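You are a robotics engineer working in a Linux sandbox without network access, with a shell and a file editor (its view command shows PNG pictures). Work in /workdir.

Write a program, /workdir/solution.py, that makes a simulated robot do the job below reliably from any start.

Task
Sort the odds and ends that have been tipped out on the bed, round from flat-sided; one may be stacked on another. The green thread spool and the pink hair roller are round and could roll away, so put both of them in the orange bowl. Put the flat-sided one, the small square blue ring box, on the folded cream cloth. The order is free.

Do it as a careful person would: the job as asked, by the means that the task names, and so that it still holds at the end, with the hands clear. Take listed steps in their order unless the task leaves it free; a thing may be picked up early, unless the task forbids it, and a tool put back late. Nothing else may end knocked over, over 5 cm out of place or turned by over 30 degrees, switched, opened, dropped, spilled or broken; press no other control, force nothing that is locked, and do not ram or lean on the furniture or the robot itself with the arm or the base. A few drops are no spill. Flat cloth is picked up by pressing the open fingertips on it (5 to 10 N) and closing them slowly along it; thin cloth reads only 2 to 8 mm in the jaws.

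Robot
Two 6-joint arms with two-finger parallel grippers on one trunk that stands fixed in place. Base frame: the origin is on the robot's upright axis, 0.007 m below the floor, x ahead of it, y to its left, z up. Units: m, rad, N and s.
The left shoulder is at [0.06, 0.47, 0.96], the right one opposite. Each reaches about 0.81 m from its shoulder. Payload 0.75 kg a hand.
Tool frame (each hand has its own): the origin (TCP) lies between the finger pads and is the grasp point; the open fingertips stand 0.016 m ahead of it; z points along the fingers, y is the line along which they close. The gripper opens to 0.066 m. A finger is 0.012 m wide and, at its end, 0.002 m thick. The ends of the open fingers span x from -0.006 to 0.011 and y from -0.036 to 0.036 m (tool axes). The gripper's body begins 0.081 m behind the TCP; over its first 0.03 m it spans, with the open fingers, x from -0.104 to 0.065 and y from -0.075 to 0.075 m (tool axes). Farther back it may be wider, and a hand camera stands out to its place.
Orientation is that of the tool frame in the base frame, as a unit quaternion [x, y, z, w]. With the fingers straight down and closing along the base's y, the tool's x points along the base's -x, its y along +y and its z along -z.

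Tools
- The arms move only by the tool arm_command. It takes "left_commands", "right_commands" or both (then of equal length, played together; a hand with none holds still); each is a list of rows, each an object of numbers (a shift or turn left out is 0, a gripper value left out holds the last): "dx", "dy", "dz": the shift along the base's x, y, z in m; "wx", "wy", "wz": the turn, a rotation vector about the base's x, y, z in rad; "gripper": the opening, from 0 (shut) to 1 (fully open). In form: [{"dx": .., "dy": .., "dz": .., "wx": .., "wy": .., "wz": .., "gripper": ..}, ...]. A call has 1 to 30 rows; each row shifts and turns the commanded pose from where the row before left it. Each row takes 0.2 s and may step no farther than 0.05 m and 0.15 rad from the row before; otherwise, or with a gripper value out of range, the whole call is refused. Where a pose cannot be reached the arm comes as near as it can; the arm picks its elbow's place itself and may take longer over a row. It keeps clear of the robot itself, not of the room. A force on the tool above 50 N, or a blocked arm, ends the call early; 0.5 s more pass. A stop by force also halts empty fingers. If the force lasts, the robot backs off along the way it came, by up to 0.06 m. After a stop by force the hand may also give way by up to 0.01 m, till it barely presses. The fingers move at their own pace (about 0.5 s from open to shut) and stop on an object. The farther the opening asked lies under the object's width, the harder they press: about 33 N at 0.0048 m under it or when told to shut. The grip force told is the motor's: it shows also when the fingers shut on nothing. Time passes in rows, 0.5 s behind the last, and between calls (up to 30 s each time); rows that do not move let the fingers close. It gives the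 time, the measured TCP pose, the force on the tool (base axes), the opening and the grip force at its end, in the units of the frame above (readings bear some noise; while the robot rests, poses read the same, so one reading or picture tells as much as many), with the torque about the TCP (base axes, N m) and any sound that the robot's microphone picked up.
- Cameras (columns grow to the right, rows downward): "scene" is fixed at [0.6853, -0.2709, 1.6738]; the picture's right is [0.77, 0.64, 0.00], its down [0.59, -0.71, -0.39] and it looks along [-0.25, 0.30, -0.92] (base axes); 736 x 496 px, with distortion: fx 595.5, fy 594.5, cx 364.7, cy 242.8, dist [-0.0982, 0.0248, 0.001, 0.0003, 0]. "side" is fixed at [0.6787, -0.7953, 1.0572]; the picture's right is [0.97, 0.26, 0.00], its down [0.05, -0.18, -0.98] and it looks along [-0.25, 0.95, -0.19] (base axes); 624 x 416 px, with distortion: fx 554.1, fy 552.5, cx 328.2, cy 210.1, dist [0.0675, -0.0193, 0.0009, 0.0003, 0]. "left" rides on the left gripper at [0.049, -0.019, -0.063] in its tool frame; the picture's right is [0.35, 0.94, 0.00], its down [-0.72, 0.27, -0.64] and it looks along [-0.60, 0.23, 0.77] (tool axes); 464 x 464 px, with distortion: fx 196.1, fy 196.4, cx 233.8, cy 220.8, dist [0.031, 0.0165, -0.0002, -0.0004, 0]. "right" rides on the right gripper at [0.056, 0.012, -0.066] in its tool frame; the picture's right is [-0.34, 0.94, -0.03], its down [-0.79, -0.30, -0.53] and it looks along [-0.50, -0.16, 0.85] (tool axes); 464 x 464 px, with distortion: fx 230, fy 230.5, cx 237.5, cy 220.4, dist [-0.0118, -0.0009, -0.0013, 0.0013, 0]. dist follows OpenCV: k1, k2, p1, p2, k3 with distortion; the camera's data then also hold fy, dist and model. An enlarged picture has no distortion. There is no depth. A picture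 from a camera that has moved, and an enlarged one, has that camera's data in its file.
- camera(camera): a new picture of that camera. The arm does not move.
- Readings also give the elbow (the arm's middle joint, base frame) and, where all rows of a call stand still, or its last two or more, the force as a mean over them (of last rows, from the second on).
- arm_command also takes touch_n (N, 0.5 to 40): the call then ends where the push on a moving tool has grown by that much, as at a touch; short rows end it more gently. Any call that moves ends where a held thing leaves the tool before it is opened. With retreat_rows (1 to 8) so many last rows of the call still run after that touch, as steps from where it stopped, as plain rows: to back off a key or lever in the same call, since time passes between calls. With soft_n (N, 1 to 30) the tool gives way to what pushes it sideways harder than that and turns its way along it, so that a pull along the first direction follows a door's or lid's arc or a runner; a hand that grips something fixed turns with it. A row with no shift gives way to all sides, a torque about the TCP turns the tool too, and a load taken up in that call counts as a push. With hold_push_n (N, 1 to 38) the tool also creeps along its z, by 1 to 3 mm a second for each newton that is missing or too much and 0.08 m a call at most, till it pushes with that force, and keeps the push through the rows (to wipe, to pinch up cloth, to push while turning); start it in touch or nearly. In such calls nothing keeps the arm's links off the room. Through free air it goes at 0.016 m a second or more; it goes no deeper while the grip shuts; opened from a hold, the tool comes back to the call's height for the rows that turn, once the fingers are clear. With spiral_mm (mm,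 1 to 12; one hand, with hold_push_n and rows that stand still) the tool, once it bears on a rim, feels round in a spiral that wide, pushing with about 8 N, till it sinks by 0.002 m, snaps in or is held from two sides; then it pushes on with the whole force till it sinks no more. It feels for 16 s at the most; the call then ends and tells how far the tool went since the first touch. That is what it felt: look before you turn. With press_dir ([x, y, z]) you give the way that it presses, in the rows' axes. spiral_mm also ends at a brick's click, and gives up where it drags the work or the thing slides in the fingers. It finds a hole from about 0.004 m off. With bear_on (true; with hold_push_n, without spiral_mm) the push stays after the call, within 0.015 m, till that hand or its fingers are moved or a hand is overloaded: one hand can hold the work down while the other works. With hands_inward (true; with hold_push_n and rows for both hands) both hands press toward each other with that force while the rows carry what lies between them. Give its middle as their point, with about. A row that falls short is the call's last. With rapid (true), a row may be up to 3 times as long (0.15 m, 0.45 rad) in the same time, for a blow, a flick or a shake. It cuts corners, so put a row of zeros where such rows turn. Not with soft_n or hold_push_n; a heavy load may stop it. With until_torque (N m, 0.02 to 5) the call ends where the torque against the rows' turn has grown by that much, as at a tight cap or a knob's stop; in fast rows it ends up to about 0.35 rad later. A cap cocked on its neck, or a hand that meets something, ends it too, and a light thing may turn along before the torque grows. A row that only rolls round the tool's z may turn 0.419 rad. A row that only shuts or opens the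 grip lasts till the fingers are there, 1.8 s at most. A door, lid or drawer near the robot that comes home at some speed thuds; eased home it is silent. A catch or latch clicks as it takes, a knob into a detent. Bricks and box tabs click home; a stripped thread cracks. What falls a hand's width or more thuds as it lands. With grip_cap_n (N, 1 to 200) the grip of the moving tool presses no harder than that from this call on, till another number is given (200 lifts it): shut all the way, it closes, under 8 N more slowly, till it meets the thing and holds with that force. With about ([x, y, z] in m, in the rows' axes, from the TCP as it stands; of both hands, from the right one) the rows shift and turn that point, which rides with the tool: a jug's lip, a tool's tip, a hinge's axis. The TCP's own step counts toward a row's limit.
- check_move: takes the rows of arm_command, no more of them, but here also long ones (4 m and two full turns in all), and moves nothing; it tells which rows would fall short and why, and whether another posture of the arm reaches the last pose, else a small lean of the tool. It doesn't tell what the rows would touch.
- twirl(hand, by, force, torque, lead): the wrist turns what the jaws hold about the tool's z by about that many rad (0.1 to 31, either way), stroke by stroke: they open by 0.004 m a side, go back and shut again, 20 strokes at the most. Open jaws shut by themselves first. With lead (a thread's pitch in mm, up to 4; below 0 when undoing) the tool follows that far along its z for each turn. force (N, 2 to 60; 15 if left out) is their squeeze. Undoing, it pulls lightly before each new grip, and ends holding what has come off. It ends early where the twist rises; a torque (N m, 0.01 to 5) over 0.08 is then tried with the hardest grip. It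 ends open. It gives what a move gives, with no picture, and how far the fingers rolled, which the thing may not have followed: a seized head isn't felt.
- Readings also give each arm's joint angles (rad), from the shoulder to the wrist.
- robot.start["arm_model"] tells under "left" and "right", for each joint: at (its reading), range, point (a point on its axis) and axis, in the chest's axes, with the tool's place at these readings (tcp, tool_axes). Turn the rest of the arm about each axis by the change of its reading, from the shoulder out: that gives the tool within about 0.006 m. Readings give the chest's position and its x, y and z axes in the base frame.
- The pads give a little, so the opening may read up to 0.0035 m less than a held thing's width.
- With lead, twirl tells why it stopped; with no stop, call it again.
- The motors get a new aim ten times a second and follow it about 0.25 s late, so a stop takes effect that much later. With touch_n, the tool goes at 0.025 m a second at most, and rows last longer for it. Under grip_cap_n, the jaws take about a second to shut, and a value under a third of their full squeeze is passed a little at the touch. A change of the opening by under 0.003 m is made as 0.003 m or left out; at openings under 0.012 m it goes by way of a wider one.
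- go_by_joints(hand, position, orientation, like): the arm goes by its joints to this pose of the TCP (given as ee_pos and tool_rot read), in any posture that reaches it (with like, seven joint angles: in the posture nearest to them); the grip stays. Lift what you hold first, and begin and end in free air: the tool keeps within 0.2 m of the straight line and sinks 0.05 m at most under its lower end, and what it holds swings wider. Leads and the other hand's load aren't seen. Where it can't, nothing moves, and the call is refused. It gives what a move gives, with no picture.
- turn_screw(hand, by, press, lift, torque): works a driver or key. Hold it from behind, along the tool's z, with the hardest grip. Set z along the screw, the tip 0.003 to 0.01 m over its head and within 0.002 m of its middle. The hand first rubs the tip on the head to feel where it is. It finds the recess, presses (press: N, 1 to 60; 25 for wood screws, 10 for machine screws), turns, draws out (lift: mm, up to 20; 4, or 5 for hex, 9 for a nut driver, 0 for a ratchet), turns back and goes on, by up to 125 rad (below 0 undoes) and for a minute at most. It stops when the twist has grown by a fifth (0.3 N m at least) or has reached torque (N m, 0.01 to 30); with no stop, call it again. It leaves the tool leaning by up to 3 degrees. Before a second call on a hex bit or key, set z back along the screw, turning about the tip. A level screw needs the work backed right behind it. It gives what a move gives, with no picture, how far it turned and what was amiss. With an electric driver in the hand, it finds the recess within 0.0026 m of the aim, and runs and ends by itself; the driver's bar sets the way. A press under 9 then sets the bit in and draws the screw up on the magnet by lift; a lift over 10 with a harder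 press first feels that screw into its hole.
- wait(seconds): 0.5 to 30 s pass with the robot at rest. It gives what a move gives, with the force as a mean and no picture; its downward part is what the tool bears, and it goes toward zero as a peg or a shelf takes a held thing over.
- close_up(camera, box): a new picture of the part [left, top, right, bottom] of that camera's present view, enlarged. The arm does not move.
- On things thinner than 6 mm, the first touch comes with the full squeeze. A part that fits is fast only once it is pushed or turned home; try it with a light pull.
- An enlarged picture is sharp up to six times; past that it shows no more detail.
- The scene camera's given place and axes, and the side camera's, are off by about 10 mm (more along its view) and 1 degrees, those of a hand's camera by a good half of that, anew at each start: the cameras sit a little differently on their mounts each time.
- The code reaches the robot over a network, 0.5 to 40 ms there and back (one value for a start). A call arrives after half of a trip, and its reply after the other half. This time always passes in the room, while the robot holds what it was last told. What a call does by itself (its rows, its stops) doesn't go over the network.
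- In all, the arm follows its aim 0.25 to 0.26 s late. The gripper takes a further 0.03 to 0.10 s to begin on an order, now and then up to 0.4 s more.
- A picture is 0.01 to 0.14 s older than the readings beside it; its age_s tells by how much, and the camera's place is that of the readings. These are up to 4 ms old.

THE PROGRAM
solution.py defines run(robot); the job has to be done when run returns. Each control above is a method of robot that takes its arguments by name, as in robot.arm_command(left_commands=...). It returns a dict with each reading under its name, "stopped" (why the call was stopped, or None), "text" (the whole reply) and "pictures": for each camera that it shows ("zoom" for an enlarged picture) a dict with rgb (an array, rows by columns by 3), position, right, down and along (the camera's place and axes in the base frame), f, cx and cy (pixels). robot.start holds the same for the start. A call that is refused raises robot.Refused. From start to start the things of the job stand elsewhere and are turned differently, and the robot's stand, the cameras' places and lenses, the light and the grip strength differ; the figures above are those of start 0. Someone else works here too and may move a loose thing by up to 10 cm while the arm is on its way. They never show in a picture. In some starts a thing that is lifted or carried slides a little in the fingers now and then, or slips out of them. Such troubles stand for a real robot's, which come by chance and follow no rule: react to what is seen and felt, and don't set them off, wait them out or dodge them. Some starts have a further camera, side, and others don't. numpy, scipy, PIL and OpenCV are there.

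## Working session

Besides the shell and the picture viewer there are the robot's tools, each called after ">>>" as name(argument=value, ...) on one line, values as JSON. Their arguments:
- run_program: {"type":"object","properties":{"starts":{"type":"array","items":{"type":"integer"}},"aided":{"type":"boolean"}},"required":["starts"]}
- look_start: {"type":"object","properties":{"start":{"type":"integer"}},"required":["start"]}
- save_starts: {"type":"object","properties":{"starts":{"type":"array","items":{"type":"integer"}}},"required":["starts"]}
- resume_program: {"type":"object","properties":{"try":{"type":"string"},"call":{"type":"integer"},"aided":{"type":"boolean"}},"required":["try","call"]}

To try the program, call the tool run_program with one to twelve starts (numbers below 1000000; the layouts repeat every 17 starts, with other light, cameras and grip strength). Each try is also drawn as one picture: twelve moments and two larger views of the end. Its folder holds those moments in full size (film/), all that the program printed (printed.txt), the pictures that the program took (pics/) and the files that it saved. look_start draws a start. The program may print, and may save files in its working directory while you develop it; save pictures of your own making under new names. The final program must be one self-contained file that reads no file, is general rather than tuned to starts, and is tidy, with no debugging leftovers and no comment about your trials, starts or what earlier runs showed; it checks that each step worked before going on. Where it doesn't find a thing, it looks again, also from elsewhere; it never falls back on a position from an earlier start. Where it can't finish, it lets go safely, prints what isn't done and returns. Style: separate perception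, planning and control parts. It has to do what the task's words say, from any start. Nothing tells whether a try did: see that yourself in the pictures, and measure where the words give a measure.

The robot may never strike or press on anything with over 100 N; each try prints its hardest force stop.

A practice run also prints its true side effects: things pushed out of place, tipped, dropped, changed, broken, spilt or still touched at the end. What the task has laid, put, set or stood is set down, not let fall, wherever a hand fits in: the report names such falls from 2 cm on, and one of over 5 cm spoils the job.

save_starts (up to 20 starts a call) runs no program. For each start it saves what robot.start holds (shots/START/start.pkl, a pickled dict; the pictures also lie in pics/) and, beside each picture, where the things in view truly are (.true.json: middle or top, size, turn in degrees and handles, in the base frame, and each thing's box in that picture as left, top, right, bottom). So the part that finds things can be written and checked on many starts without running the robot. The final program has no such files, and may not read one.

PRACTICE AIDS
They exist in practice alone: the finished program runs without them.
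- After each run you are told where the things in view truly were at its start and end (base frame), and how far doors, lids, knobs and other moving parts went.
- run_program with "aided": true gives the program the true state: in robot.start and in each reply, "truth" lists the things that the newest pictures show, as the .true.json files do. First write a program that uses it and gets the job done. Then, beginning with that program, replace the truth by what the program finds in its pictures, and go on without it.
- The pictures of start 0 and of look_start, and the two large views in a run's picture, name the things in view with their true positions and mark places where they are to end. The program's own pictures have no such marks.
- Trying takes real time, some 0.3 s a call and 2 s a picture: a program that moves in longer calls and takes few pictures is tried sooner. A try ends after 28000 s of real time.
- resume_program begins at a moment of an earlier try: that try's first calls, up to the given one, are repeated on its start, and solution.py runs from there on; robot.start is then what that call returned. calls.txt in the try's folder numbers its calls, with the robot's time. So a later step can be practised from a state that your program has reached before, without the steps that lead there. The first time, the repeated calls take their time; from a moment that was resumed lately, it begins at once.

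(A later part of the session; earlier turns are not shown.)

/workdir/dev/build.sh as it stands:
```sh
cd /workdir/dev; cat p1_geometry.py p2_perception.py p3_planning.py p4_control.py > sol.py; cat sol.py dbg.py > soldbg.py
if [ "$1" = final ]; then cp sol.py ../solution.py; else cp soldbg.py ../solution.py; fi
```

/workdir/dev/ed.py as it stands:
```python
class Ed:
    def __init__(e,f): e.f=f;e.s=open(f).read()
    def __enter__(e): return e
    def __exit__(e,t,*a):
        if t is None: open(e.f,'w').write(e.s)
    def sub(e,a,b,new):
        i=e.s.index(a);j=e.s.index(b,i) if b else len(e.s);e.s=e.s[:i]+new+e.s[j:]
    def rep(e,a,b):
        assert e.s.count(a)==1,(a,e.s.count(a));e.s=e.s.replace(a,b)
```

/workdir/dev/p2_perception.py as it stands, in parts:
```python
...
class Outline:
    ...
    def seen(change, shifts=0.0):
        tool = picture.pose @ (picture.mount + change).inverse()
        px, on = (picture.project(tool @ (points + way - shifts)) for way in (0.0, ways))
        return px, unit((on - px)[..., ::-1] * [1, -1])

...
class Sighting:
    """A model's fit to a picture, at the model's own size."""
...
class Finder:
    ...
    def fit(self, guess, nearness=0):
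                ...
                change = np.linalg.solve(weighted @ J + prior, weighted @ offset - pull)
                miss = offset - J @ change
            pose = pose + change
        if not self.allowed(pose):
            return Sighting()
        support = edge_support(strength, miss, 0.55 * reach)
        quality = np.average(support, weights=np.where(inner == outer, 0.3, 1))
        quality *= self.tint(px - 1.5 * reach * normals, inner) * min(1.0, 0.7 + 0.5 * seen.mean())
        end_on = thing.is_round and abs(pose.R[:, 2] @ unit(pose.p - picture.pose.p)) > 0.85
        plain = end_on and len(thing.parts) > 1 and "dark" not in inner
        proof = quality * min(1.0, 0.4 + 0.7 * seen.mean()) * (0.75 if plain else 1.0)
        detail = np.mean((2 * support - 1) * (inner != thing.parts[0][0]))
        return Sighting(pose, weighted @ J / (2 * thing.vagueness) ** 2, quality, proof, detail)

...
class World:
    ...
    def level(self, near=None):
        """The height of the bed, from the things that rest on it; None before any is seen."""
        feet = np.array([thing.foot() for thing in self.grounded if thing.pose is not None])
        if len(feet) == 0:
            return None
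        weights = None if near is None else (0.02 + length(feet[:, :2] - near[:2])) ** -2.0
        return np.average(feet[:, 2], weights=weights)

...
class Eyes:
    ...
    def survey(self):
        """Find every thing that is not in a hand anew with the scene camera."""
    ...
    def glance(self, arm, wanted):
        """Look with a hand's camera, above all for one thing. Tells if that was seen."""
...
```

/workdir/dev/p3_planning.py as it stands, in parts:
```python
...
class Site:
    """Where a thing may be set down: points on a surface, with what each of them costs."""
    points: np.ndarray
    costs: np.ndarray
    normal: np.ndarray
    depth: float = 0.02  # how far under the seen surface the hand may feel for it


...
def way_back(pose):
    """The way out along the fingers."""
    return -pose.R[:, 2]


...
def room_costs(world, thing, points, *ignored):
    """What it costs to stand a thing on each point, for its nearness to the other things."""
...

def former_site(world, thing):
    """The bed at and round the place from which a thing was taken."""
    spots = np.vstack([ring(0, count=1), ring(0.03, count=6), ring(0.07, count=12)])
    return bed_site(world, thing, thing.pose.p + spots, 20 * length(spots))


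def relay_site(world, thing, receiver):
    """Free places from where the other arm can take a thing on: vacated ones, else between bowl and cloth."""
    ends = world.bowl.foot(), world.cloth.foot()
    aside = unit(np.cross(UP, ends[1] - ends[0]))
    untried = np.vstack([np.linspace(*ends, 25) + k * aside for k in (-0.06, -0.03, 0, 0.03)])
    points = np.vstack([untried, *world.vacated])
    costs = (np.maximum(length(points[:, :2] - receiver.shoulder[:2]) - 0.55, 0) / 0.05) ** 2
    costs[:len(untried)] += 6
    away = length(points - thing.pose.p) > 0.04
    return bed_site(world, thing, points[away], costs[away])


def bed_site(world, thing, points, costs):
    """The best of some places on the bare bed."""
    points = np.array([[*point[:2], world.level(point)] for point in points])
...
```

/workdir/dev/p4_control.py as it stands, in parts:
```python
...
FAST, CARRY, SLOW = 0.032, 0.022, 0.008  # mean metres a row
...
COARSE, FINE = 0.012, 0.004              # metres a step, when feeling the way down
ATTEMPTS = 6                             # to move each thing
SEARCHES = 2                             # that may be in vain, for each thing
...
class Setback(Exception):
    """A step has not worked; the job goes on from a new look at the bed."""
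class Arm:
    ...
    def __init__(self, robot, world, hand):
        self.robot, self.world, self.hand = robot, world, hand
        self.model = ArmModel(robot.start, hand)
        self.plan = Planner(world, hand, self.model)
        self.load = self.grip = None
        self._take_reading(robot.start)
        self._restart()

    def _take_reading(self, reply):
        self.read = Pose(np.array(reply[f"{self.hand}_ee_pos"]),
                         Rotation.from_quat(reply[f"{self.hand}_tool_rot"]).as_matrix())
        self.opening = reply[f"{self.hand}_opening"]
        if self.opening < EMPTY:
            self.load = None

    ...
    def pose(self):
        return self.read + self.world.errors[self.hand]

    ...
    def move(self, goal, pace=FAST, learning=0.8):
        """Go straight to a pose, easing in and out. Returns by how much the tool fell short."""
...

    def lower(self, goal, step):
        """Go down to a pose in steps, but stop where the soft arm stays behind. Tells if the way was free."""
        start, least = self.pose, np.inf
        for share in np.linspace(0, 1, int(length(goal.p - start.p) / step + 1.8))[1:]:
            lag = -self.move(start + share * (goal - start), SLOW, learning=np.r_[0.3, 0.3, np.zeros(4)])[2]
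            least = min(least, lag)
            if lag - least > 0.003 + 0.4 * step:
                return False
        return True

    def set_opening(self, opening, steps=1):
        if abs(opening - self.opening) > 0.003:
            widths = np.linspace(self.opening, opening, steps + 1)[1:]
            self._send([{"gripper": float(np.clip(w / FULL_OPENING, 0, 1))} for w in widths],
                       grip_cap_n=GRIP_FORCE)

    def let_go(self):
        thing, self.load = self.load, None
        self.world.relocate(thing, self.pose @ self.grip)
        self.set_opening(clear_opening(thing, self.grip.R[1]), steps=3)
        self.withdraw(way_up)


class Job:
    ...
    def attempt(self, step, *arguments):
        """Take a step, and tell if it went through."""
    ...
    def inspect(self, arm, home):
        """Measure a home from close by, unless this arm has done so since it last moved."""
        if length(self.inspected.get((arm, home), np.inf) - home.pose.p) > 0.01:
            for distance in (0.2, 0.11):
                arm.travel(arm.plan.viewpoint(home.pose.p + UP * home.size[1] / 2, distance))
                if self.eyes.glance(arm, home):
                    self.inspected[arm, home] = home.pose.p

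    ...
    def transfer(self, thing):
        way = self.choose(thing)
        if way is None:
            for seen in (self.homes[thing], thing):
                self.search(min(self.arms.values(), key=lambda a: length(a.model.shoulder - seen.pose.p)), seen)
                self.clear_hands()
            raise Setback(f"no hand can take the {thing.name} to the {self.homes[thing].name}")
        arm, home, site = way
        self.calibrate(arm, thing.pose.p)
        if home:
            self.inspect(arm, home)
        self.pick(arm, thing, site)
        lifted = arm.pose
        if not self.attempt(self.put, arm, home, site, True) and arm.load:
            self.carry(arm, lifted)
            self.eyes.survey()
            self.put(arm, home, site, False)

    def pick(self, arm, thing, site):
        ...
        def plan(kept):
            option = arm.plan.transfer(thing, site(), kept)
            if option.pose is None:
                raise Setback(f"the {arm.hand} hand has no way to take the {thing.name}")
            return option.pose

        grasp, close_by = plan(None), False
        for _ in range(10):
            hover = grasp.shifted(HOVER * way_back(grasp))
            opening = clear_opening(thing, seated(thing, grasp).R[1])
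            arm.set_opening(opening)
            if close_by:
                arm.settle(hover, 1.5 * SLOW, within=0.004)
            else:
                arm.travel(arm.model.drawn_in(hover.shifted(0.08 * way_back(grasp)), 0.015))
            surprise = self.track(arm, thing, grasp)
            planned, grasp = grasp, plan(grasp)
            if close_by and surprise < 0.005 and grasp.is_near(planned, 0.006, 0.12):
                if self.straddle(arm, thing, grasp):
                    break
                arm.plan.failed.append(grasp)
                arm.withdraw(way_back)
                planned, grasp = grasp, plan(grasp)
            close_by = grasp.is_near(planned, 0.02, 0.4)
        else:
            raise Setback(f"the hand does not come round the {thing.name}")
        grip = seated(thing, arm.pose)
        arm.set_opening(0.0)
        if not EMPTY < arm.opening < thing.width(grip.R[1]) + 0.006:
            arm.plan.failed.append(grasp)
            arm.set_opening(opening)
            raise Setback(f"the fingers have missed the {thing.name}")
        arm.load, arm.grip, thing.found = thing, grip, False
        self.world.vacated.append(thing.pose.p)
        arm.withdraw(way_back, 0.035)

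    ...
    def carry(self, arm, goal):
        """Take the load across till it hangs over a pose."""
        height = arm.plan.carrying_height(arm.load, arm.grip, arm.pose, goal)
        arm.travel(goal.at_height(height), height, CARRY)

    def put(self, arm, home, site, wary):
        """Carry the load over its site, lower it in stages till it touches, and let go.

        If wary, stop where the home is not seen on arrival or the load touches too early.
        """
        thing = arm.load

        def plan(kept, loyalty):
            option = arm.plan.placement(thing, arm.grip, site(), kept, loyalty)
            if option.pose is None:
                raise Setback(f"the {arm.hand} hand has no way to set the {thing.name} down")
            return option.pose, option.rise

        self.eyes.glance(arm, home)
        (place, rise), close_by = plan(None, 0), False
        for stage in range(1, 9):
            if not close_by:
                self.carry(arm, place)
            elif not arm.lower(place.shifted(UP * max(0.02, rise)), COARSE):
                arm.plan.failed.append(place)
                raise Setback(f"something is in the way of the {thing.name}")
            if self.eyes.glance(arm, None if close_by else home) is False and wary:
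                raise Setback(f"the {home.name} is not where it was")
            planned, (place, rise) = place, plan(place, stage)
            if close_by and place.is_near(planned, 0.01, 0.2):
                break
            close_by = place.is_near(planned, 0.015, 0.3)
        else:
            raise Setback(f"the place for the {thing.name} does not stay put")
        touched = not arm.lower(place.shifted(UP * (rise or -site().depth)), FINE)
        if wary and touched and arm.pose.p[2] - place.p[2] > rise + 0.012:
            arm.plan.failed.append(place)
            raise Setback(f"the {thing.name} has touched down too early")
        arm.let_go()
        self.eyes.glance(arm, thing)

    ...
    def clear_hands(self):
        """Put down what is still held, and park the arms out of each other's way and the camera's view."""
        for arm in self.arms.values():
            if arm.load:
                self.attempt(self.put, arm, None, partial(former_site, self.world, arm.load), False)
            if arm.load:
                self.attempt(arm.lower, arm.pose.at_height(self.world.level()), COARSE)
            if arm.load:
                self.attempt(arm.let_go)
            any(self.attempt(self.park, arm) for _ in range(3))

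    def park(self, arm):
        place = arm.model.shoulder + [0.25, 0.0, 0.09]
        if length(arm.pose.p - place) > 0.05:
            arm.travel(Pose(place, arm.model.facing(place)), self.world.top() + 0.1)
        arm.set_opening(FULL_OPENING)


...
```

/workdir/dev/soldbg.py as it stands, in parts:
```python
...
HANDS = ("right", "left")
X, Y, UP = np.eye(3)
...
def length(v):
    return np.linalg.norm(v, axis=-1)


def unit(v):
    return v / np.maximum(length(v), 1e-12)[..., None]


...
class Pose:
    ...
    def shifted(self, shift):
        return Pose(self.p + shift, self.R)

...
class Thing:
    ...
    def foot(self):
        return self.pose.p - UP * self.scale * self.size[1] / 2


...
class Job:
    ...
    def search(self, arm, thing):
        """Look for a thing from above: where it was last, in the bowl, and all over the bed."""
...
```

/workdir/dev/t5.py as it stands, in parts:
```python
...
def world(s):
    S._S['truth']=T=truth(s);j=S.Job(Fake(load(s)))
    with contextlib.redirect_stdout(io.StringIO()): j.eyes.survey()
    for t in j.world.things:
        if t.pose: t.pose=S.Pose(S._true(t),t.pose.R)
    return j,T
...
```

View /workdir/view/a.png

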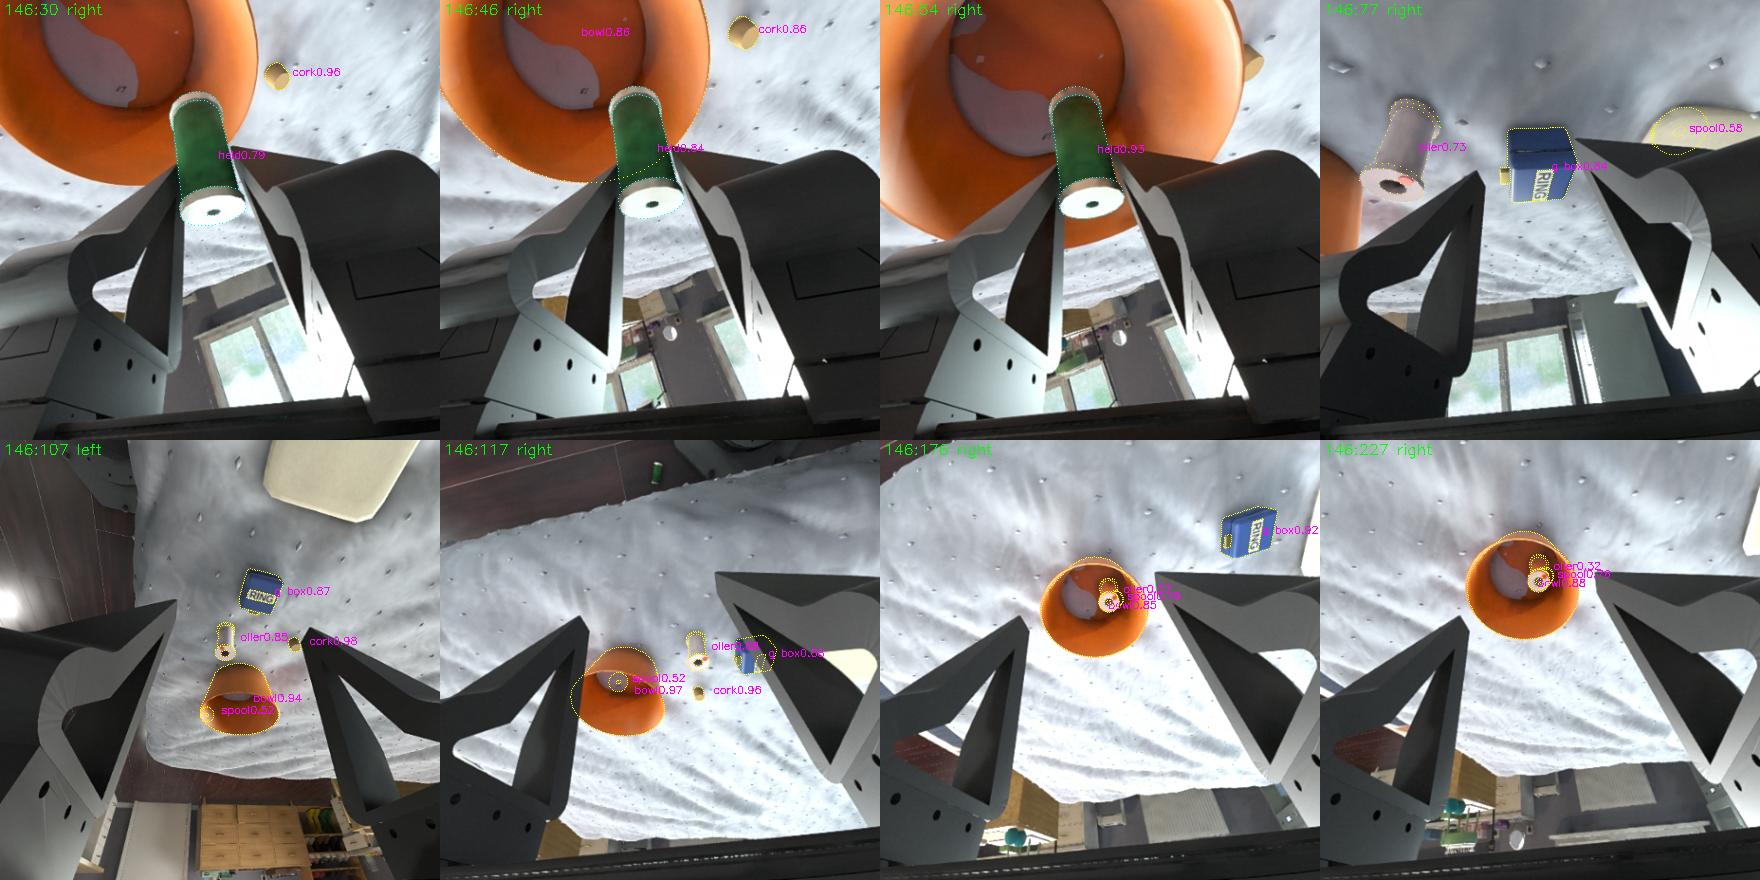

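```bash
cd /workdir/dev; cat > t17.py <<'E'
import glob,re,numpy as np,sys
rows=[]
for d in sorted(sum([glob.glob(f'/workdir/runs/{r}_start*') for r in sys.argv[1:]],[])):
    seq=[];mode=''
    for l in open(d+'/printed.txt'):
        m=re.search(r'\[ *(\d+).*move . (-?\d+),(-?\d+),(-?\d+) short (-?\d+),(-?\d+),(-?\d+) Fz (-?[\d.]+)',l)
        if 'PUT' in l or 'PICK' in l: mode=' '.join(l.split(']')[1].split())
        if m:
            n,x,y,z,sx,sy,sz=map(int,m.groups()[:7]);F=float(m[8])
            if seq and not 1<seq[-1][1]-z<14: seq=[]
            seq.append((n,z,-sz,F))
            if len(seq)>1:
                s=np.array(seq); rows.append([d[14:],n,mode,s[-2,1]-z,s[-1,2]-s[:,2].min(),F-np.median(s[:-1,3]),F-s[:-1,3].max(),'free',len(seq)])
        elif 'TOUCHED True' in l or 'BLOCKED' in l:
            rows[-1][7]=l.split(']')[1].split()[0]+' '+l.split(']')[1].split()[2]
            if len(seq)>2: rows[-2][7]='pre'
            seq=[]
        elif 'TOUCHED False' in l:
            rows[-1][7]='last'; seq=[]
        else: seq=[]
free=np.array([r[3:7] for r in rows if r[7]=='free'],float)
for name,sel in (('fine',free[:,0]<6),('coarse',free[:,0]>=6)):
    print(name,sel.sum(),'lag',np.percentile(free[sel,1],[50,90,99,100]),'dF med',np.percentile(free[sel,2],[50,90,99,100]).round(1),'dF max',np.percentile(free[sel,3],[50,90,99,100]).round(1))
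for r in rows:
    if r[7][0] in 'TB' and not r[0].startswith('012_start112'): print(r[0],r[1],r[2],'step',r[3],'lag',r[4],f'dFmed {r[5]:.1f} dFmax {r[6]:.1f}',r[7],r[8])
print('free with high lag')
for r in rows:
    if r[7]=='free' and r[4]>=(4 if r[3]<6 else 6): print(r[0],r[1],r[2],'step',r[3],'lag',r[4],f'dFmed {r[5]:.1f} dFmax {r[6]:.1f}',r[8])
E
python t17.py 008 011 012 013
```

```text
fine 403 lag [0. 2. 3. 4.] dF med [ 0.2  1.4  2.7 14.3] dF max [-0.2  0.9  2.4 14.3]
coarse 883 lag [0. 2. 6. 7.] dF med [ 0.1  1.4  5.3 12.2] dF max [-0.4  0.9  5.2 12.2]
008_start11 48 PUT right bowl step 4.0 lag 6.0 dFmed 8.0 dFmax 6.0 TOUCHED 3,1,14 7
008_start11 93 PUT right bowl step 3.0 lag 8.0 dFmed 8.3 dFmax 4.0 TOUCHED 4,-1,14 8
008_start11 142 PUT left cloth step 4.0 lag 7.0 dFmed 3.9 dFmax 3.5 TOUCHED 1,-1,9 6
008_start13 50 PUT right bowl step 4.0 lag 8.0 dFmed 10.5 dFmax 3.3 TOUCHED 0,0,13 8
008_start13 93 PUT right bowl step 4.0 lag 9.0 dFmed 9.9 dFmax 4.6 TOUCHED 4,2,15 7
008_start14 48 PUT right bowl step 4.0 lag 5.0 dFmed -11.8 dFmax -12.1 TOUCHED 2,1,17 4
008_start14 94 PUT right bowl step 4.0 lag 7.0 dFmed 7.2 dFmax 3.9 TOUCHED 4,-0,14 7
008_start15 48 PUT right bowl step 4.0 lag 6.0 dFmed 7.7 dFmax 3.7 TOUCHED 0,1,14 6
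008_start15 96 PUT right bowl step 4.0 lag 8.0 dFmed 7.7 dFmax 4.4 TOUCHED 3,0,12 8
008_start16 50 PUT right bowl step 4.0 lag 8.0 dFmed 9.2 dFmax 6.7 TOUCHED 3,1,17 7
008_start16 94 PUT right bowl step 4.0 lag 8.0 dFmed 8.7 dFmax 2.6 TOUCHED 4,1,13 8
008_start17 53 PUT right bowl step 3.0 lag 7.0 dFmed 6.8 dFmax 3.1 TOUCHED -1,0,17 7
008_start17 91 PUT right bowl step 4.0 lag 8.0 dFmed -8.4 dFmax -8.4 TOUCHED 0,4,31 2
008_start17 118 PUT right bowl step 4.0 lag 5.0 dFmed 1.9 dFmax 1.2 TOUCHED 1,1,14 7
008_start17 179 PUT right step 4.0 lag 5.0 dFmed 3.1 dFmax 0.8 TOUCHED -0,2,21 7
008_start19 46 PUT right bowl step 4.0 lag 5.0 dFmed 16.0 dFmax 8.2 TOUCHED -2,-0,15 5
008_start19 91 PUT right bowl step 4.0 lag 8.0 dFmed 13.2 dFmax 4.2 TOUCHED 6,2,17 7
008_start19 131 PUT right cloth step 3.0 lag 5.0 dFmed 3.3 dFmax 2.7 TOUCHED 1,-1,-0 7
008_start23 53 PUT right bowl step 4.0 lag 7.0 dFmed 11.4 dFmax 5.3 TOUCHED 1,0,11 8
008_start23 97 PUT right bowl step 4.0 lag 5.0 dFmed 7.8 dFmax 6.2 TOUCHED 1,0,9 8
008_start3 48 PUT right bowl step 4.0 lag 6.0 dFmed 16.8 dFmax 9.8 TOUCHED 0,1,15 6
008_start3 95 PUT right bowl step 3.0 lag 7.0 dFmed 12.2 dFmax 8.6 TOUCHED 2,0,14 8
008_start3 132 PUT right cloth step 3.0 lag 5.0 dFmed 0.3 dFmax -0.3 TOUCHED 2,1,15 3
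008_start9 48 PUT right bowl step 4.0 lag 6.0 dFmed 15.7 dFmax 10.1 TOUCHED -1,-0,12 8
008_start9 93 PUT right bowl step 4.0 lag 7.0 dFmed 8.3 dFmax 6.7 TOUCHED 3,2,7 9
011_start1001 51 PUT right bowl step 4.0 lag 5.0 dFmed 7.1 dFmax 3.4 TOUCHED -1,-0,10 9
011_start1001 95 PUT right bowl step 4.0 lag 7.0 dFmed 5.3 dFmax 4.3 TOUCHED 1,1,11 8
011_start1002 53 PUT right bowl step 4.0 lag 8.0 dFmed 13.3 dFmax 6.2 TOUCHED 0,1,10 10
011_start1002 98 PUT right bowl step 3.0 lag 6.0 dFmed 6.1 dFmax 5.9 TOUCHED 2,4,12 8
011_start1003 49 PUT right bowl step 4.0 lag 8.0 dFmed 7.3 dFmax 3.0 TOUCHED 1,0,12 8
011_start1003 92 PUT right bowl step 4.0 lag 7.0 dFmed 5.8 dFmax 4.5 TOUCHED 1,1,14 8
011_start1004 54 PUT right bowl step 4.0 lag 8.0 dFmed 9.9 dFmax 3.1 TOUCHED 2,-0,12 9
011_start1004 98 PUT right bowl step 4.0 lag 6.0 dFmed 12.1 dFmax 5.1 TOUCHED -1,-1,15 7
011_start1005 47 PUT right bowl step 4.0 lag 7.0 dFmed 16.6 dFmax 6.8 TOUCHED 1,-0,10 7
011_start1005 95 PUT right bowl step 4.0 lag 5.0 dFmed 7.7 dFmax 6.2 TOUCHED 4,1,12 8
011_start1005 135 PUT right cloth step 3.0 lag 5.0 dFmed -0.2 dFmax -0.7 TOUCHED 3,1,2 6
011_start1006 48 PUT right bowl step 4.0 lag 8.0 dFmed 20.3 dFmax 9.1 TOUCHED 1,-1,12 8
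011_start1006 94 PUT right bowl step 4.0 lag 8.0 dFmed 10.4 dFmax 3.8 TOUCHED 5,0,12 8
011_start25 47 PUT right bowl step 4.0 lag 8.0 dFmed 17.5 dFmax 6.7 TOUCHED -0,0,15 8
011_start25 91 PUT right bowl step 4.0 lag 5.0 dFmed 10.7 dFmax 7.0 TOUCHED 3,1,15 8
011_start500007 51 PUT right bowl step 4.0 lag 7.0 dFmed 12.4 dFmax 9.1 TOUCHED 0,-1,12 8
011_start500007 98 PUT right bowl step 4.0 lag 6.0 dFmed 7.3 dFmax 6.4 TOUCHED 3,2,12 8
011_start500008 51 PUT right bowl step 4.0 lag 7.0 dFmed 15.4 dFmax 9.9 TOUCHED 1,0,13 8
011_start500008 94 PUT right bowl step 4.0 lag 8.0 dFmed 12.1 dFmax 4.9 TOUCHED 2,-0,15 7
011_start500009 47 PUT right bowl step 4.0 lag 6.0 dFmed 11.5 dFmax 7.9 TOUCHED -2,-0,11 7
011_start500009 91 PUT right bowl step 4.0 lag 5.0 dFmed 7.0 dFmax 4.4 TOUCHED 4,1,13 7
011_start500010 50 PUT right bowl step 4.0 lag 8.0 dFmed 14.8 dFmax 7.1 TOUCHED 1,1,13 8
011_start500010 91 PUT right bowl step 4.0 lag 7.0 dFmed 8.4 dFmax 6.4 TOUCHED 0,-2,15 5
011_start61 50 PUT right bowl step 4.0 lag 5.0 dFmed 2.8 dFmax 1.5 TOUCHED 1,1,13 8
011_start61 114 PUT right bowl step 4.0 lag 6.0 dFmed -13.0 dFmax -14.3 TOUCHED 2,2,15 6
012_start34 47 PUT right bowl step 4.0 lag 7.0 dFmed 5.0 dFmax 4.3 TOUCHED 1,1,15 8
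012_start34 95 PUT right bowl step 4.0 lag 5.0 dFmed 5.1 dFmax 2.6 TOUCHED 2,1,14 8
012_start34 138 PUT left cloth step 3.0 lag 5.0 dFmed -0.5 dFmax -0.7 TOUCHED 2,-1,16 5
012_start51 47 PUT right bowl step 4.0 lag 8.0 dFmed 2.0 dFmax 0.1 TOUCHED -0,-1,15 7
012_start51 91 PUT right bowl step 4.0 lag 7.0 dFmed 6.0 dFmax 1.5 TOUCHED -2,2,13 7
012_start51 133 PUT left cloth step 4.0 lag 5.0 dFmed -0.9 dFmax -2.0 TOUCHED 2,-1,19 4
012_start80 54 PUT right bowl step 4.0 lag 5.0 dFmed 9.4 dFmax 7.4 TOUCHED -1,-1,12 7
012_start80 102 PUT right bowl step 4.0 lag 7.0 dFmed 8.9 dFmax 3.8 TOUCHED 3,0,17 8
012_start80 148 PUT right cloth step 4.0 lag 5.0 dFmed 1.7 dFmax 0.0 TOUCHED 2,-0,4 6
012_start95 41 PUT left step 4.0 lag 7.0 dFmed 5.1 dFmax 2.3 TOUCHED 2,-0,25 5
012_start95 78 PUT left step 4.0 lag 5.0 dFmed 3.9 dFmax 1.8 TOUCHED 2,-1,21 7
012_start95 148 PUT right bowl step 4.0 lag 7.0 dFmed 3.3 dFmax 1.2 TOUCHED 3,1,14 8
012_start97 50 PUT right bowl step 4.0 lag 7.0 dFmed 20.0 dFmax 9.2 TOUCHED -2,-1,10 10
012_start97 94 PUT right bowl step 4.0 lag 6.0 dFmed 6.9 dFmax 4.0 TOUCHED 2,1,15 7
013_start146 38 PUT right bowl step 11.0 lag 9.0 dFmed 0.1 dFmax -1.0 BLOCKED 1,3,16 8
013_start146 53 PUT right bowl step 11.0 lag 8.0 dFmed 1.8 dFmax -0.1 BLOCKED 3,1,28 7
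013_start146 74 PUT right step 4.0 lag 7.0 dFmed 9.8 dFmax 5.4 TOUCHED -0,-0,17 9
013_start95 87 PUT right bowl step 4.0 lag 13.0 dFmed -9.7 dFmax -9.7 TOUCHED 2,0,25 2
free with high lag
008_start15 140 PUT left cloth step 4.0 lag 4.0 dFmed 2.2 dFmax 0.8 5
008_start19 128 PUT right cloth step 4.0 lag 4.0 dFmed 0.6 dFmax -0.2 4
011_start1003 38 PUT right bowl step 12.0 lag 6.0 dFmed 1.1 dFmax -0.8 6
011_start61 41 PUT right bowl step 12.0 lag 6.0 dFmed 0.6 dFmax -1.0 9
012_start51 43 PUT right bowl step 4.0 lag 4.0 dFmed 1.4 dFmax 0.9 3
012_start78 34 PUT right bowl step 11.0 lag 7.0 dFmed 2.9 dFmax 1.5 3
012_start78 35 PUT right bowl step 12.0 lag 6.0 dFmed 0.8 dFmax -0.7 4
012_start78 37 PUT right bowl step 11.0 lag 7.0 dFmed 0.2 dFmax -0.7 6
012_start78 74 PUT right bowl step 11.0 lag 6.0 dFmed -0.2 dFmax -0.8 4
012_start78 77 PUT right bowl step 12.0 lag 6.0 dFmed 0.4 dFmax -0.3 7
012_start95 138 PUT right bowl step 12.0 lag 6.0 dFmed 1.2 dFmax 0.1 7
013_start112 34 PUT right bowl step 11.0 lag 6.0 dFmed -5.0 dFmax -8.3 3
013_start112 35 PUT right bowl step 12.0 lag 6.0 dFmed 7.3 dFmax 0.7 4
013_start112 37 PUT right bowl step 12.0 lag 7.0 dFmed 1.9 dFmax 1.1 6
013_start112 39 PUT right bowl step 12.0 lag 7.0 dFmed 1.0 dFmax -0.8 8
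013_start112 84 PUT right bowl step 12.0 lag 7.0 dFmed 0.8 dFmax 0.0 8
```

```bash
cd /workdir/dev; PYTHONPATH=. python - <<'E'
from ed import Ed
with Ed('p4_control.py') as e:
    e.rep('''        self.load = self.grip = None
''','''        self.load = self.grip = self.taken_at = None
''')
    e.rep('''        self.opening = reply[f"{self.hand}_opening"]
''','''        self.opening, self.push = reply[f"{self.hand}_opening"], reply[f"{self.hand}_ft_force"][2]
''')
    e.sub('    def lower(self','    def set_opening','''    def lower(self, goal, step):
        """Go down to a pose in steps, but stop where the arm stays behind and pushes. Tells if the way was free."""
        start, lags, pushes = self.pose, [], []
        for share in np.linspace(0, 1, int(length(goal.p - start.p) / step + 1.8))[1:]:
            lags.append(-self.move(start + share * (goal - start), SLOW, learning=np.r_[0.3, 0.3, np.zeros(4)])[2])
            if lags[-1] - min(lags) > 0.003 + 0.4 * step and (self.push > np.median(pushes) + 2 or lags[-1] > 0.012):
                return False
            pushes.append(self.push)
        return True

''')
    e.rep('''        if not self.attempt(self.put, arm, home, site, True) and arm.load:
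            self.carry(arm, lifted)
            self.eyes.survey()
            self.put(arm, home, site, False)
''','''        for wary in (True, True, False, False):
            if self.attempt(self.put, arm, home, site, wary) or not arm.load:
                return
            self.carry(arm, lifted)
            self.eyes.survey()
''')
    e.rep('''        arm.load, arm.grip, thing.found = thing, grip, False
''','''        arm.load, arm.grip, arm.taken_at, thing.found = thing, grip, arm.pose, False
''')
    e.rep('''        If wary, stop where the home is not seen on arrival or the load touches too early.
''','''        If wary, stop where the home is not seen on arrival or the load touches even a little early.
''')
    e.rep('''        self.eyes.glance(arm, home)
        (place, rise), close_by''','''        def lower(height, step):
            allowed = rise + 0.012 if wary else LONGEST_FALL
            if not arm.lower(place.shifted(UP * height), step) and arm.pose.p[2] - place.p[2] > allowed:
                arm.plan.failed.append(place)
                raise Setback(f"something is in the way of the {thing.name}")

        self.eyes.glance(arm, home)
        (place, rise), close_by''')
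    e.rep('''            if not close_by:
                self.carry(arm, place)
            elif not arm.lower(place.shifted(UP * max(0.02, rise)), COARSE):
                arm.plan.failed.append(place)
                raise Setback(f"something is in the way of the {thing.name}")
''','''            if close_by:
                lower(max(0.02, rise), COARSE)
            else:
                self.carry(arm, place)
''')
    e.sub('        touched = not arm.lower','        arm.let_go()\n        self.eyes.glance','''        lower(rise or -site().depth, FINE)
''')
    e.rep('''                self.attempt(self.put, arm, None, partial(former_site, self.world, arm.load), False)
''','''                self.attempt(self.put_back, arm)
''')
    e.rep('''    def park(self, arm):''','''    def put_back(self, arm):
        """Set the load down where it has rested before."""
        hover = arm.taken_at.shifted(0.025 * way_back(arm.taken_at))
        self.carry(arm, hover)
        if arm.lower(hover, COARSE):
            arm.lower(arm.taken_at.shifted(-0.003 * UP), FINE)
        arm.let_go()

    def park(self, arm):''')
    e.rep('''ATTEMPTS = 6 ''','''LONGEST_FALL = 0.038                     # where the hand will go no lower
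ATTEMPTS = 6 ''')
with Ed('p3_planning.py') as e:
    s=e.s if hasattr(e,'s') else None
    e.sub('def former_site','def relay_site','')
t=open('p3_planning.py').read()
t=t[:t.index('def relay_site')]+'''def relay_site(world, thing, receiver):
    """Free places from where the other arm can take a thing on: vacated ones, else between bowl and cloth."""
    ends = world.bowl.foot(), world.cloth.foot()
    aside = unit(np.cross(UP, ends[1] - ends[0]))
    untried = np.vstack([np.linspace(*ends, 25) + k * aside for k in (-0.06, -0.03, 0, 0.03)])
    points = np.array([[*point[:2], world.level(point)] for point in (*untried, *world.vacated)])
    costs = (np.maximum(length(points[:, :2] - receiver.shoulder[:2]) - 0.55, 0) / 0.05) ** 2
    costs += room_costs(world, thing, points) + 20 * (length(points - thing.pose.p) < 0.05)
    costs[:len(untried)] += 6
    best = np.argsort(costs)[:16]
    return Site(points[best], costs[best], UP, depth=0.008)


'''
t=t.replace("    depth: float = 0.02  #","    depth: float  #")
open('p3_planning.py','w').write(t)
with Ed('p2_perception.py') as e:
    e.sub('        end_on = thing.is_round and','        return Sighting(pose, weighted','''        marks = inner != thing.parts[0][0]
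        proof = quality * min(1.0, 0.4 + 0.7 * seen.mean())
        if thing.is_round and thing.is_small and abs(pose.R[:, 2] @ unit(pose.p - picture.pose.p)) > 0.85:
            # Seen end on, a thing is little more than a disc, and a hand can look from elsewhere.
            proof *= 0.5 if picture.source in HANDS and marks.mean() > 0.85 else 1.0 if "dark" in inner else 0.75
        detail = np.mean((2 * support - 1) * marks)
''')
E
sh build.sh; cat rp.py; sed -n '/    def put(self/,/    def park/p' p4_control.py
```

```text
# replay a logged run's pictures through the present perception
import sys,time
from v import *
import soldbg as S
from z import proj
def dec(p,n): return dict(p,rgb=cv2.imdecode(p['rgb'],1),n=n)
class Fake:
    Refused=RuntimeError
    def __init__(s,L): s.L=L;s.start=L[0][2];s.n=0
    def camera(s,camera): return {'pictures':{camera:dec(s.L[s.n][2]['pictures'][camera],s.n)}}
    def close_up(s,camera,box):
        p=dec(s.L[s.n][2]['pictures'][camera],-1);m=s.n+1;c=(np.array(box[:2])+box[2:])/2;best=[]
        while m<len(s.L) and s.L[m][0]=='close_up':
            b=np.array(s.L[m][1]['box']);best.append((np.max(np.abs(c-(b[:2]+b[2:])/2)/(b[2]-b[0])/[1.7,1]),m));m+=1
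        if best and min(best)[0]<.3: m=min(best)[1];return {'pictures':{'zoom':dec(s.L[m][2]['pictures']['zoom'],m)}}
        k=3;im=cv2.resize(p['rgb'][box[1]:box[3],box[0]:box[2]],None,fx=k,fy=k,interpolation=cv2.INTER_CUBIC)
        return {'pictures':{'zoom':dict(p,rgb=im,f=p['f']*k,fy=p['fy']*k,cx=(p['cx']-box[0]+.5)*k-.5,cy=(p['cy']-box[1]+.5)*k-.5)}}
def replay(run,spans):
    L,_=log(run);F=Fake(L);j=S.Job(F);w=j.world
    for n,(name,kw,rep) in enumerate(L):
        F.n=S._S['n']=n
        for t in rep.get('truth') or []: S._S['truth'][t['name']]=t
        if name=='arm_command':
            a=j.arms['left' if 'left_commands' in kw else 'right'];before=a.pose;ld=a.load;a._take_reading(rep);a.load=ld;g=kw[a.hand+'_commands'][-1].get('gripper')
            if g==0:
                t=min((t for t in j.homes if t.pose),key=lambda t:S.length(t.pose.p-a.pose.p))
                if a.spans(t): a.load,a.grip,t.found=t,S.seated(t,before),False
            elif a.load and (g or not a.spans(a.load)): w.relocate(a.load,before@a.grip);a.load=None
        if name!='camera': continue
        c=kw['camera']
        if c!='scene' and len(j.eyes.mount_fits[c])<2: j.eyes.calibrate(j.arms[c]);continue
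        if not any(a<=n<=b for a,b in spans): continue
        if c=='scene': j.eyes.survey();continue
        a=j.arms[c];z=a.pose.R[:,2]
        j.eyes.glance(a,j.homes[a.load] if a.load else min((t for t in w.things[:5] if t.pose),key=lambda t:S.length(np.cross(t.pose.p-a.pose.p,z))+.02*(not t.is_small)))
    os.makedirs('/workdir/runs/rep'+run[3:],exist_ok=True);pickle.dump((L,S._S['fits']),open('/workdir/runs/rep'+run[3:]+'/log.pkl','wb'))
if __name__=='__main__':
    v=list(map(int,sys.argv[2:])) or [0,9999];replay(sys.argv[1],list(zip(v[::2],v[1::2])))
    def put(self, arm, home, site, wary):
        """Carry the load over its site, lower it in stages till it touches, and let go.

        If wary, stop where the home is not seen on arrival or the load touches even a little early.
        """
        thing = arm.load

        def plan(kept, loyalty):
            option = arm.plan.placement(thing, arm.grip, site(), kept, loyalty)
            if option.pose is None:
                raise Setback(f"the {arm.hand} hand has no way to set the {thing.name} down")
            return option.pose, option.rise

        def lower(height, step):
            allowed = rise + 0.012 if wary else LONGEST_FALL
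            if not arm.lower(place.shifted(UP * height), step) and arm.pose.p[2] - place.p[2] > allowed:
                arm.plan.failed.append(place)
                raise Setback(f"something is in the way of the {thing.name}")

        self.eyes.glance(arm, home)
        (place, rise), close_by = plan(None, 0), False
        for stage in range(1, 9):
            if close_by:
                lower(max(0.02, rise), COARSE)
            else:
                self.carry(arm, place)
            if self.eyes.glance(arm, None if close_by else home) is False and wary:
                raise Setback(f"the {home.name} is not where it was")
            planned, (place, rise) = place, plan(place, stage)
            if close_by and place.is_near(planned, 0.01, 0.2):
                break
            close_by = place.is_near(planned, 0.015, 0.3)
        else:
            raise Setback(f"the place for the {thing.name} does not stay put")
        lower(rise or -site().depth, FINE)
        arm.let_go()
        self.eyes.glance(arm, thing)

    # ---- Clearing the hands ----

    def clear_hands(self):
        """Put down what is still held, and park the arms out of each other's way and the camera's view."""
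        for arm in self.arms.values():
            if arm.load:
                self.attempt(self.put_back, arm)
            if arm.load:
                self.attempt(arm.lower, arm.pose.at_height(self.world.level()), COARSE)
            if arm.load:
                self.attempt(arm.let_go)
            any(self.attempt(self.park, arm) for _ in range(3))

    def put_back(self, arm):
        """Set the load down where it has rested before."""
        hover = arm.taken_at.shifted(0.025 * way_back(arm.taken_at))
        self.carry(arm, hover)
        if arm.lower(hover, COARSE):
            arm.lower(arm.taken_at.shifted(-0.003 * UP), FINE)
        arm.let_go()

    def park(self, arm):
```

```bash
cd /workdir/dev; PYTHONPATH=. python - <<'E'
from ed import Ed
with Ed('p2_perception.py') as e:
    e.rep('''        if thing.is_round and thing.is_small and abs(pose.R[:, 2] @ unit(pose.p - picture.pose.p)) > 0.85:''','''        if thing.is_round and len(thing.parts) > 1 and abs(pose.R[:, 2] @ unit(pose.p - picture.pose.p)) > 0.85:''')
with Ed('p4_control.py') as e:
    e.rep('''is False and wary:''','''is False and (wary or not home.found):''')
E
sed -i 's/if a.spans(t): a.load/if a.opening>.014: a.load/; s/not a.spans(a.load)/a.opening<.014/' rp.py
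sh build.sh; OMP_NUM_THREADS=1 python rp.py 013_start146 0 14 77 77 105 120 174 176 2>&1 | grep -i "spool\|Error\|Trace" | cut -c1-150
```

```text
[  5   0.0]    see scene  spool q0.92 p 439,80,760 z -33,9,94 s1.00 err 3,-13,-20 MOVED 
[ 12   0.0]    see right  spool q0.84 p 446,90,773 z -15,-5,99 s0.99 err 10,-3,-7  
[ 77   0.0]    MISS thread spool [0.02, 0.04, 0.6, 0.58, 0.19, 0.08, 0.22]
[107   0.0]    MISS thread spool [0.01, 0.05, 0.65, 0.52, 0.44, 0.0, 0.28, 0.0, 0.31, 0.0]
[119   0.0]    MISS thread spool [0.16, 0.03, 0.14, 0.22, 0.27, 0.07, 0.26, 0.05, 0.05, 0.26]
```

>>> run_program(starts=[146,197,214,231,248,265,68,85], aided=true)

```text
start 146: the program ran to its end; ended at 189 s after 145 calls; force stops 0; side effects: none; picture: runs/014_start146/film.png
truly, at the start (base frame, m): thread spool middle [0.436, 0.093, 0.78], turned 40.0 degrees; drip bowl middle [0.606, -0.065, 0.735], turned 33.0 degrees; hair roller middle [0.47, 0.003, 0.736], turned 163.0 degrees; ring box middle [0.437, 0.093, 0.725], turned 39.0 degrees; polishing cloth middle [0.348, 0.265, 0.716], turned 39.0 degrees; ring box lid middle [0.436, 0.092, 0.745], turned to -0.0 degrees (shut 0.0, open 100.0); cork middle [0.574, 0.089, 0.712], turned 80.0 degrees
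truly, at the end (base frame, m): thread spool middle [0.577, -0.115, 0.716], turned -14.0 degrees; drip bowl middle [0.597, -0.079, 0.734], turned 34.0 degrees; hair roller middle [0.603, -0.076, 0.723], turned 159.0 degrees; ring box middle [0.35, 0.261, 0.734], turned 44.0 degrees; polishing cloth middle [0.347, 0.265, 0.716], turned 39.0 degrees; ring box lid middle [0.349, 0.259, 0.754], turned to -0.0 degrees (shut 0.0, open 100.0)
truly, parts that move: ring box lid turns from 0 (shut) to 100 (open) degrees: -0 at the start, -0 to -0 on the way, -0 at the end

start 197: the program ran to its end; ended at 180 s after 135 calls; force stops 0; side effects: none; picture: runs/014_start197/film.png
truly, at the start (base frame, m): thread spool middle [0.436, 0.093, 0.78], turned 41.0 degrees; drip bowl middle [0.606, -0.065, 0.735], turned 32.0 degrees; hair roller middle [0.47, 0.003, 0.736], turned 163.0 degrees; ring box middle [0.437, 0.093, 0.725], turned 39.0 degrees; polishing cloth middle [0.348, 0.265, 0.716], turned 39.0 degrees; ring box lid middle [0.436, 0.092, 0.745], turned to -0.0 degrees (shut 0.0, open 100.0); cork middle [0.574, 0.089, 0.712], turned 80.0 degrees
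truly, at the end (base frame, m): thread spool middle [0.611, -0.09, 0.719], turned 19.0 degrees; drip bowl middle [0.605, -0.064, 0.735], turned 31.0 degrees; hair roller middle [0.578, -0.047, 0.726], turned 121.0 degrees; ring box middle [0.351, 0.262, 0.734], turned 60.0 degrees; polishing cloth middle [0.348, 0.265, 0.716], turned 39.0 degrees; ring box lid middle [0.35, 0.259, 0.754], turned to -0.0 degrees (shut 0.0, open 100.0)
truly, parts that move: ring box lid turns from 0 (shut) to 100 (open) degrees: -0 at the start, -0 to -0 on the way, -0 at the end

start 214: the program ran to its end; ended at 217 s after 151 calls; force stops 0; side effects: none; picture: runs/014_start214/film.png
truly, at the start (base frame, m): thread spool middle [0.437, 0.092, 0.78], turned 41.0 degrees; drip bowl middle [0.606, -0.065, 0.735], turned 31.0 degrees; hair roller middle [0.47, 0.004, 0.736], turned 163.0 degrees; ring box middle [0.437, 0.093, 0.725], turned 39.0 degrees; polishing cloth middle [0.348, 0.265, 0.716], turned 39.0 degrees; ring box lid middle [0.436, 0.092, 0.745], turned to -0.0 degrees (shut 0.0, open 100.0); cork middle [0.574, 0.089, 0.712], turned 80.0 degrees
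truly, at the end (base frame, m): thread spool middle [0.599, -0.057, 0.723], turned -15.0 degrees; drip bowl middle [0.606, -0.07, 0.735], turned 26.0 degrees; hair roller middle [0.594, -0.104, 0.719], turned -149.0 degrees; ring box middle [0.348, 0.261, 0.734], turned 29.0 degrees; polishing cloth middle [0.348, 0.265, 0.716], turned 39.0 degrees; ring box lid middle [0.347, 0.259, 0.754], turned to -0.0 degrees (shut 0.0, open 100.0)
truly, parts that move: ring box lid turns from 0 (shut) to 100 (open) degrees: -0 at the start, -0 to -0 on the way, -0 at the end

start 231: the program ran to its end; ended at 181 s after 137 calls; force stops 0; side effects: none; picture: runs/014_start231/film.png
truly, at the start (base frame, m): thread spool middle [0.436, 0.092, 0.78], turned 42.0 degrees; drip bowl middle [0.606, -0.063, 0.735], turned 32.0 degrees; hair roller middle [0.47, 0.004, 0.736], turned 163.0 degrees; ring box middle [0.437, 0.093, 0.725], turned 39.0 degrees; polishing cloth middle [0.348, 0.265, 0.716], turned 39.0 degrees; ring box lid middle [0.436, 0.092, 0.745], turned to -0.0 degrees (shut 0.0, open 100.0)
truly, at the end (base frame, m): thread spool middle [0.583, -0.099, 0.717], turned 155.0 degrees; drip bowl middle [0.606, -0.063, 0.735], turned 32.0 degrees; hair roller middle [0.599, -0.055, 0.725], turned 138.0 degrees; ring box middle [0.348, 0.263, 0.734], turned 44.0 degrees; polishing cloth middle [0.348, 0.265, 0.716], turned 39.0 degrees; ring box lid middle [0.347, 0.261, 0.754], turned to -0.0 degrees (shut 0.0, open 100.0)
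truly, parts that move: ring box lid turns from 0 (shut) to 100 (open) degrees: -0 at the start, -0 to -0 on the way, -0 at the end

start 248: the program ran to its end; ended at 208 s after 149 calls; force stops 0; side effects: none; picture: runs/014_start248/film.png
truly, at the start (base frame, m): thread spool middle [0.436, 0.093, 0.78], turned 41.0 degrees; drip bowl middle [0.606, -0.065, 0.735], turned 31.0 degrees; hair roller middle [0.47, 0.004, 0.736], turned 163.0 degrees; ring box middle [0.437, 0.093, 0.725], turned 39.0 degrees; polishing cloth middle [0.348, 0.265, 0.716], turned 39.0 degrees; ring box lid middle [0.436, 0.092, 0.745], turned to -0.0 degrees (shut 0.0, open 100.0); cork middle [0.574, 0.089, 0.712], turned 80.0 degrees
truly, at the end (base frame, m): thread spool middle [0.596, -0.104, 0.719], turned 36.0 degrees; drip bowl middle [0.607, -0.064, 0.735], turned 31.0 degrees; hair roller middle [0.638, -0.071, 0.709], turned 61.0 degrees; ring box middle [0.352, 0.263, 0.735], turned 61.0 degrees; polishing cloth middle [0.348, 0.265, 0.716], turned 39.0 degrees; ring box lid middle [0.351, 0.261, 0.755], turned to -0.0 degrees (shut 0.0, open 100.0)
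truly, parts that move: ring box lid turns from 0 (shut) to 100 (open) degrees: -0 at the start, -0 to -0 on the way, -0 at the end

start 265: the simulator could not run this start; take another

start 68: the program ran to its end; ended at 154 s after 143 calls; force stops 0; side effects: none; picture: runs/014_start68/film.png
truly, at the start (base frame, m): thread spool middle [0.55, 0.02, 0.785], turned 3.0 degrees; drip bowl middle [0.607, -0.213, 0.74], turned 3.0 degrees; hair roller middle [0.549, -0.044, 0.744], turned -41.0 degrees; ring box middle [0.552, 0.02, 0.729], turned 3.0 degrees; polishing cloth middle [0.577, 0.212, 0.72], turned 3.0 degrees; ring box lid middle [0.55, 0.019, 0.749], turned to -0.0 degrees (shut 0.0, open 100.0)
truly, at the end (base frame, m): thread spool middle [0.598, -0.227, 0.724], turned -28.0 degrees; drip bowl middle [0.607, -0.213, 0.74], turned 3.0 degrees; hair roller middle [0.619, -0.191, 0.731], turned -33.0 degrees; ring box middle [0.577, 0.204, 0.738], turned 11.0 degrees; polishing cloth middle [0.577, 0.212, 0.72], turned 3.0 degrees
truly, parts that move: ring box lid turns from 0 (shut) to 100 (open) degrees: -0 at the start, -0 to -0 on the way, -0 at the end

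start 85: the program ran to its end; ended at 173 s after 150 calls; force stops 0; side effects: none; picture: runs/014_start85/film.png
truly, at the start (base frame, m): thread spool middle [0.551, 0.019, 0.785], turned 6.0 degrees; drip bowl middle [0.607, -0.213, 0.74], turned 3.0 degrees; hair roller middle [0.549, -0.044, 0.744], turned -41.0 degrees; ring box middle [0.551, 0.02, 0.729], turned 3.0 degrees; polishing cloth middle [0.577, 0.212, 0.72], turned 3.0 degrees; ring box lid middle [0.55, 0.019, 0.749], turned to -0.0 degrees (shut 0.0, open 100.0); cork middle [0.638, -0.072, 0.715], turned -9.0 degrees
truly, at the end (base frame, m): thread spool middle [0.626, -0.233, 0.726], turned -70.0 degrees; drip bowl middle [0.606, -0.213, 0.74], turned 3.0 degrees; hair roller middle [0.602, -0.204, 0.729], turned 7.0 degrees; ring box middle [0.572, 0.206, 0.738], turned -1.0 degrees; polishing cloth middle [0.577, 0.212, 0.72], turned 3.0 degrees
truly, parts that move: ring box lid turns from 0 (shut) to 100 (open) degrees: -0 at the start, -0 to -0 on the way, -0 at the end
```

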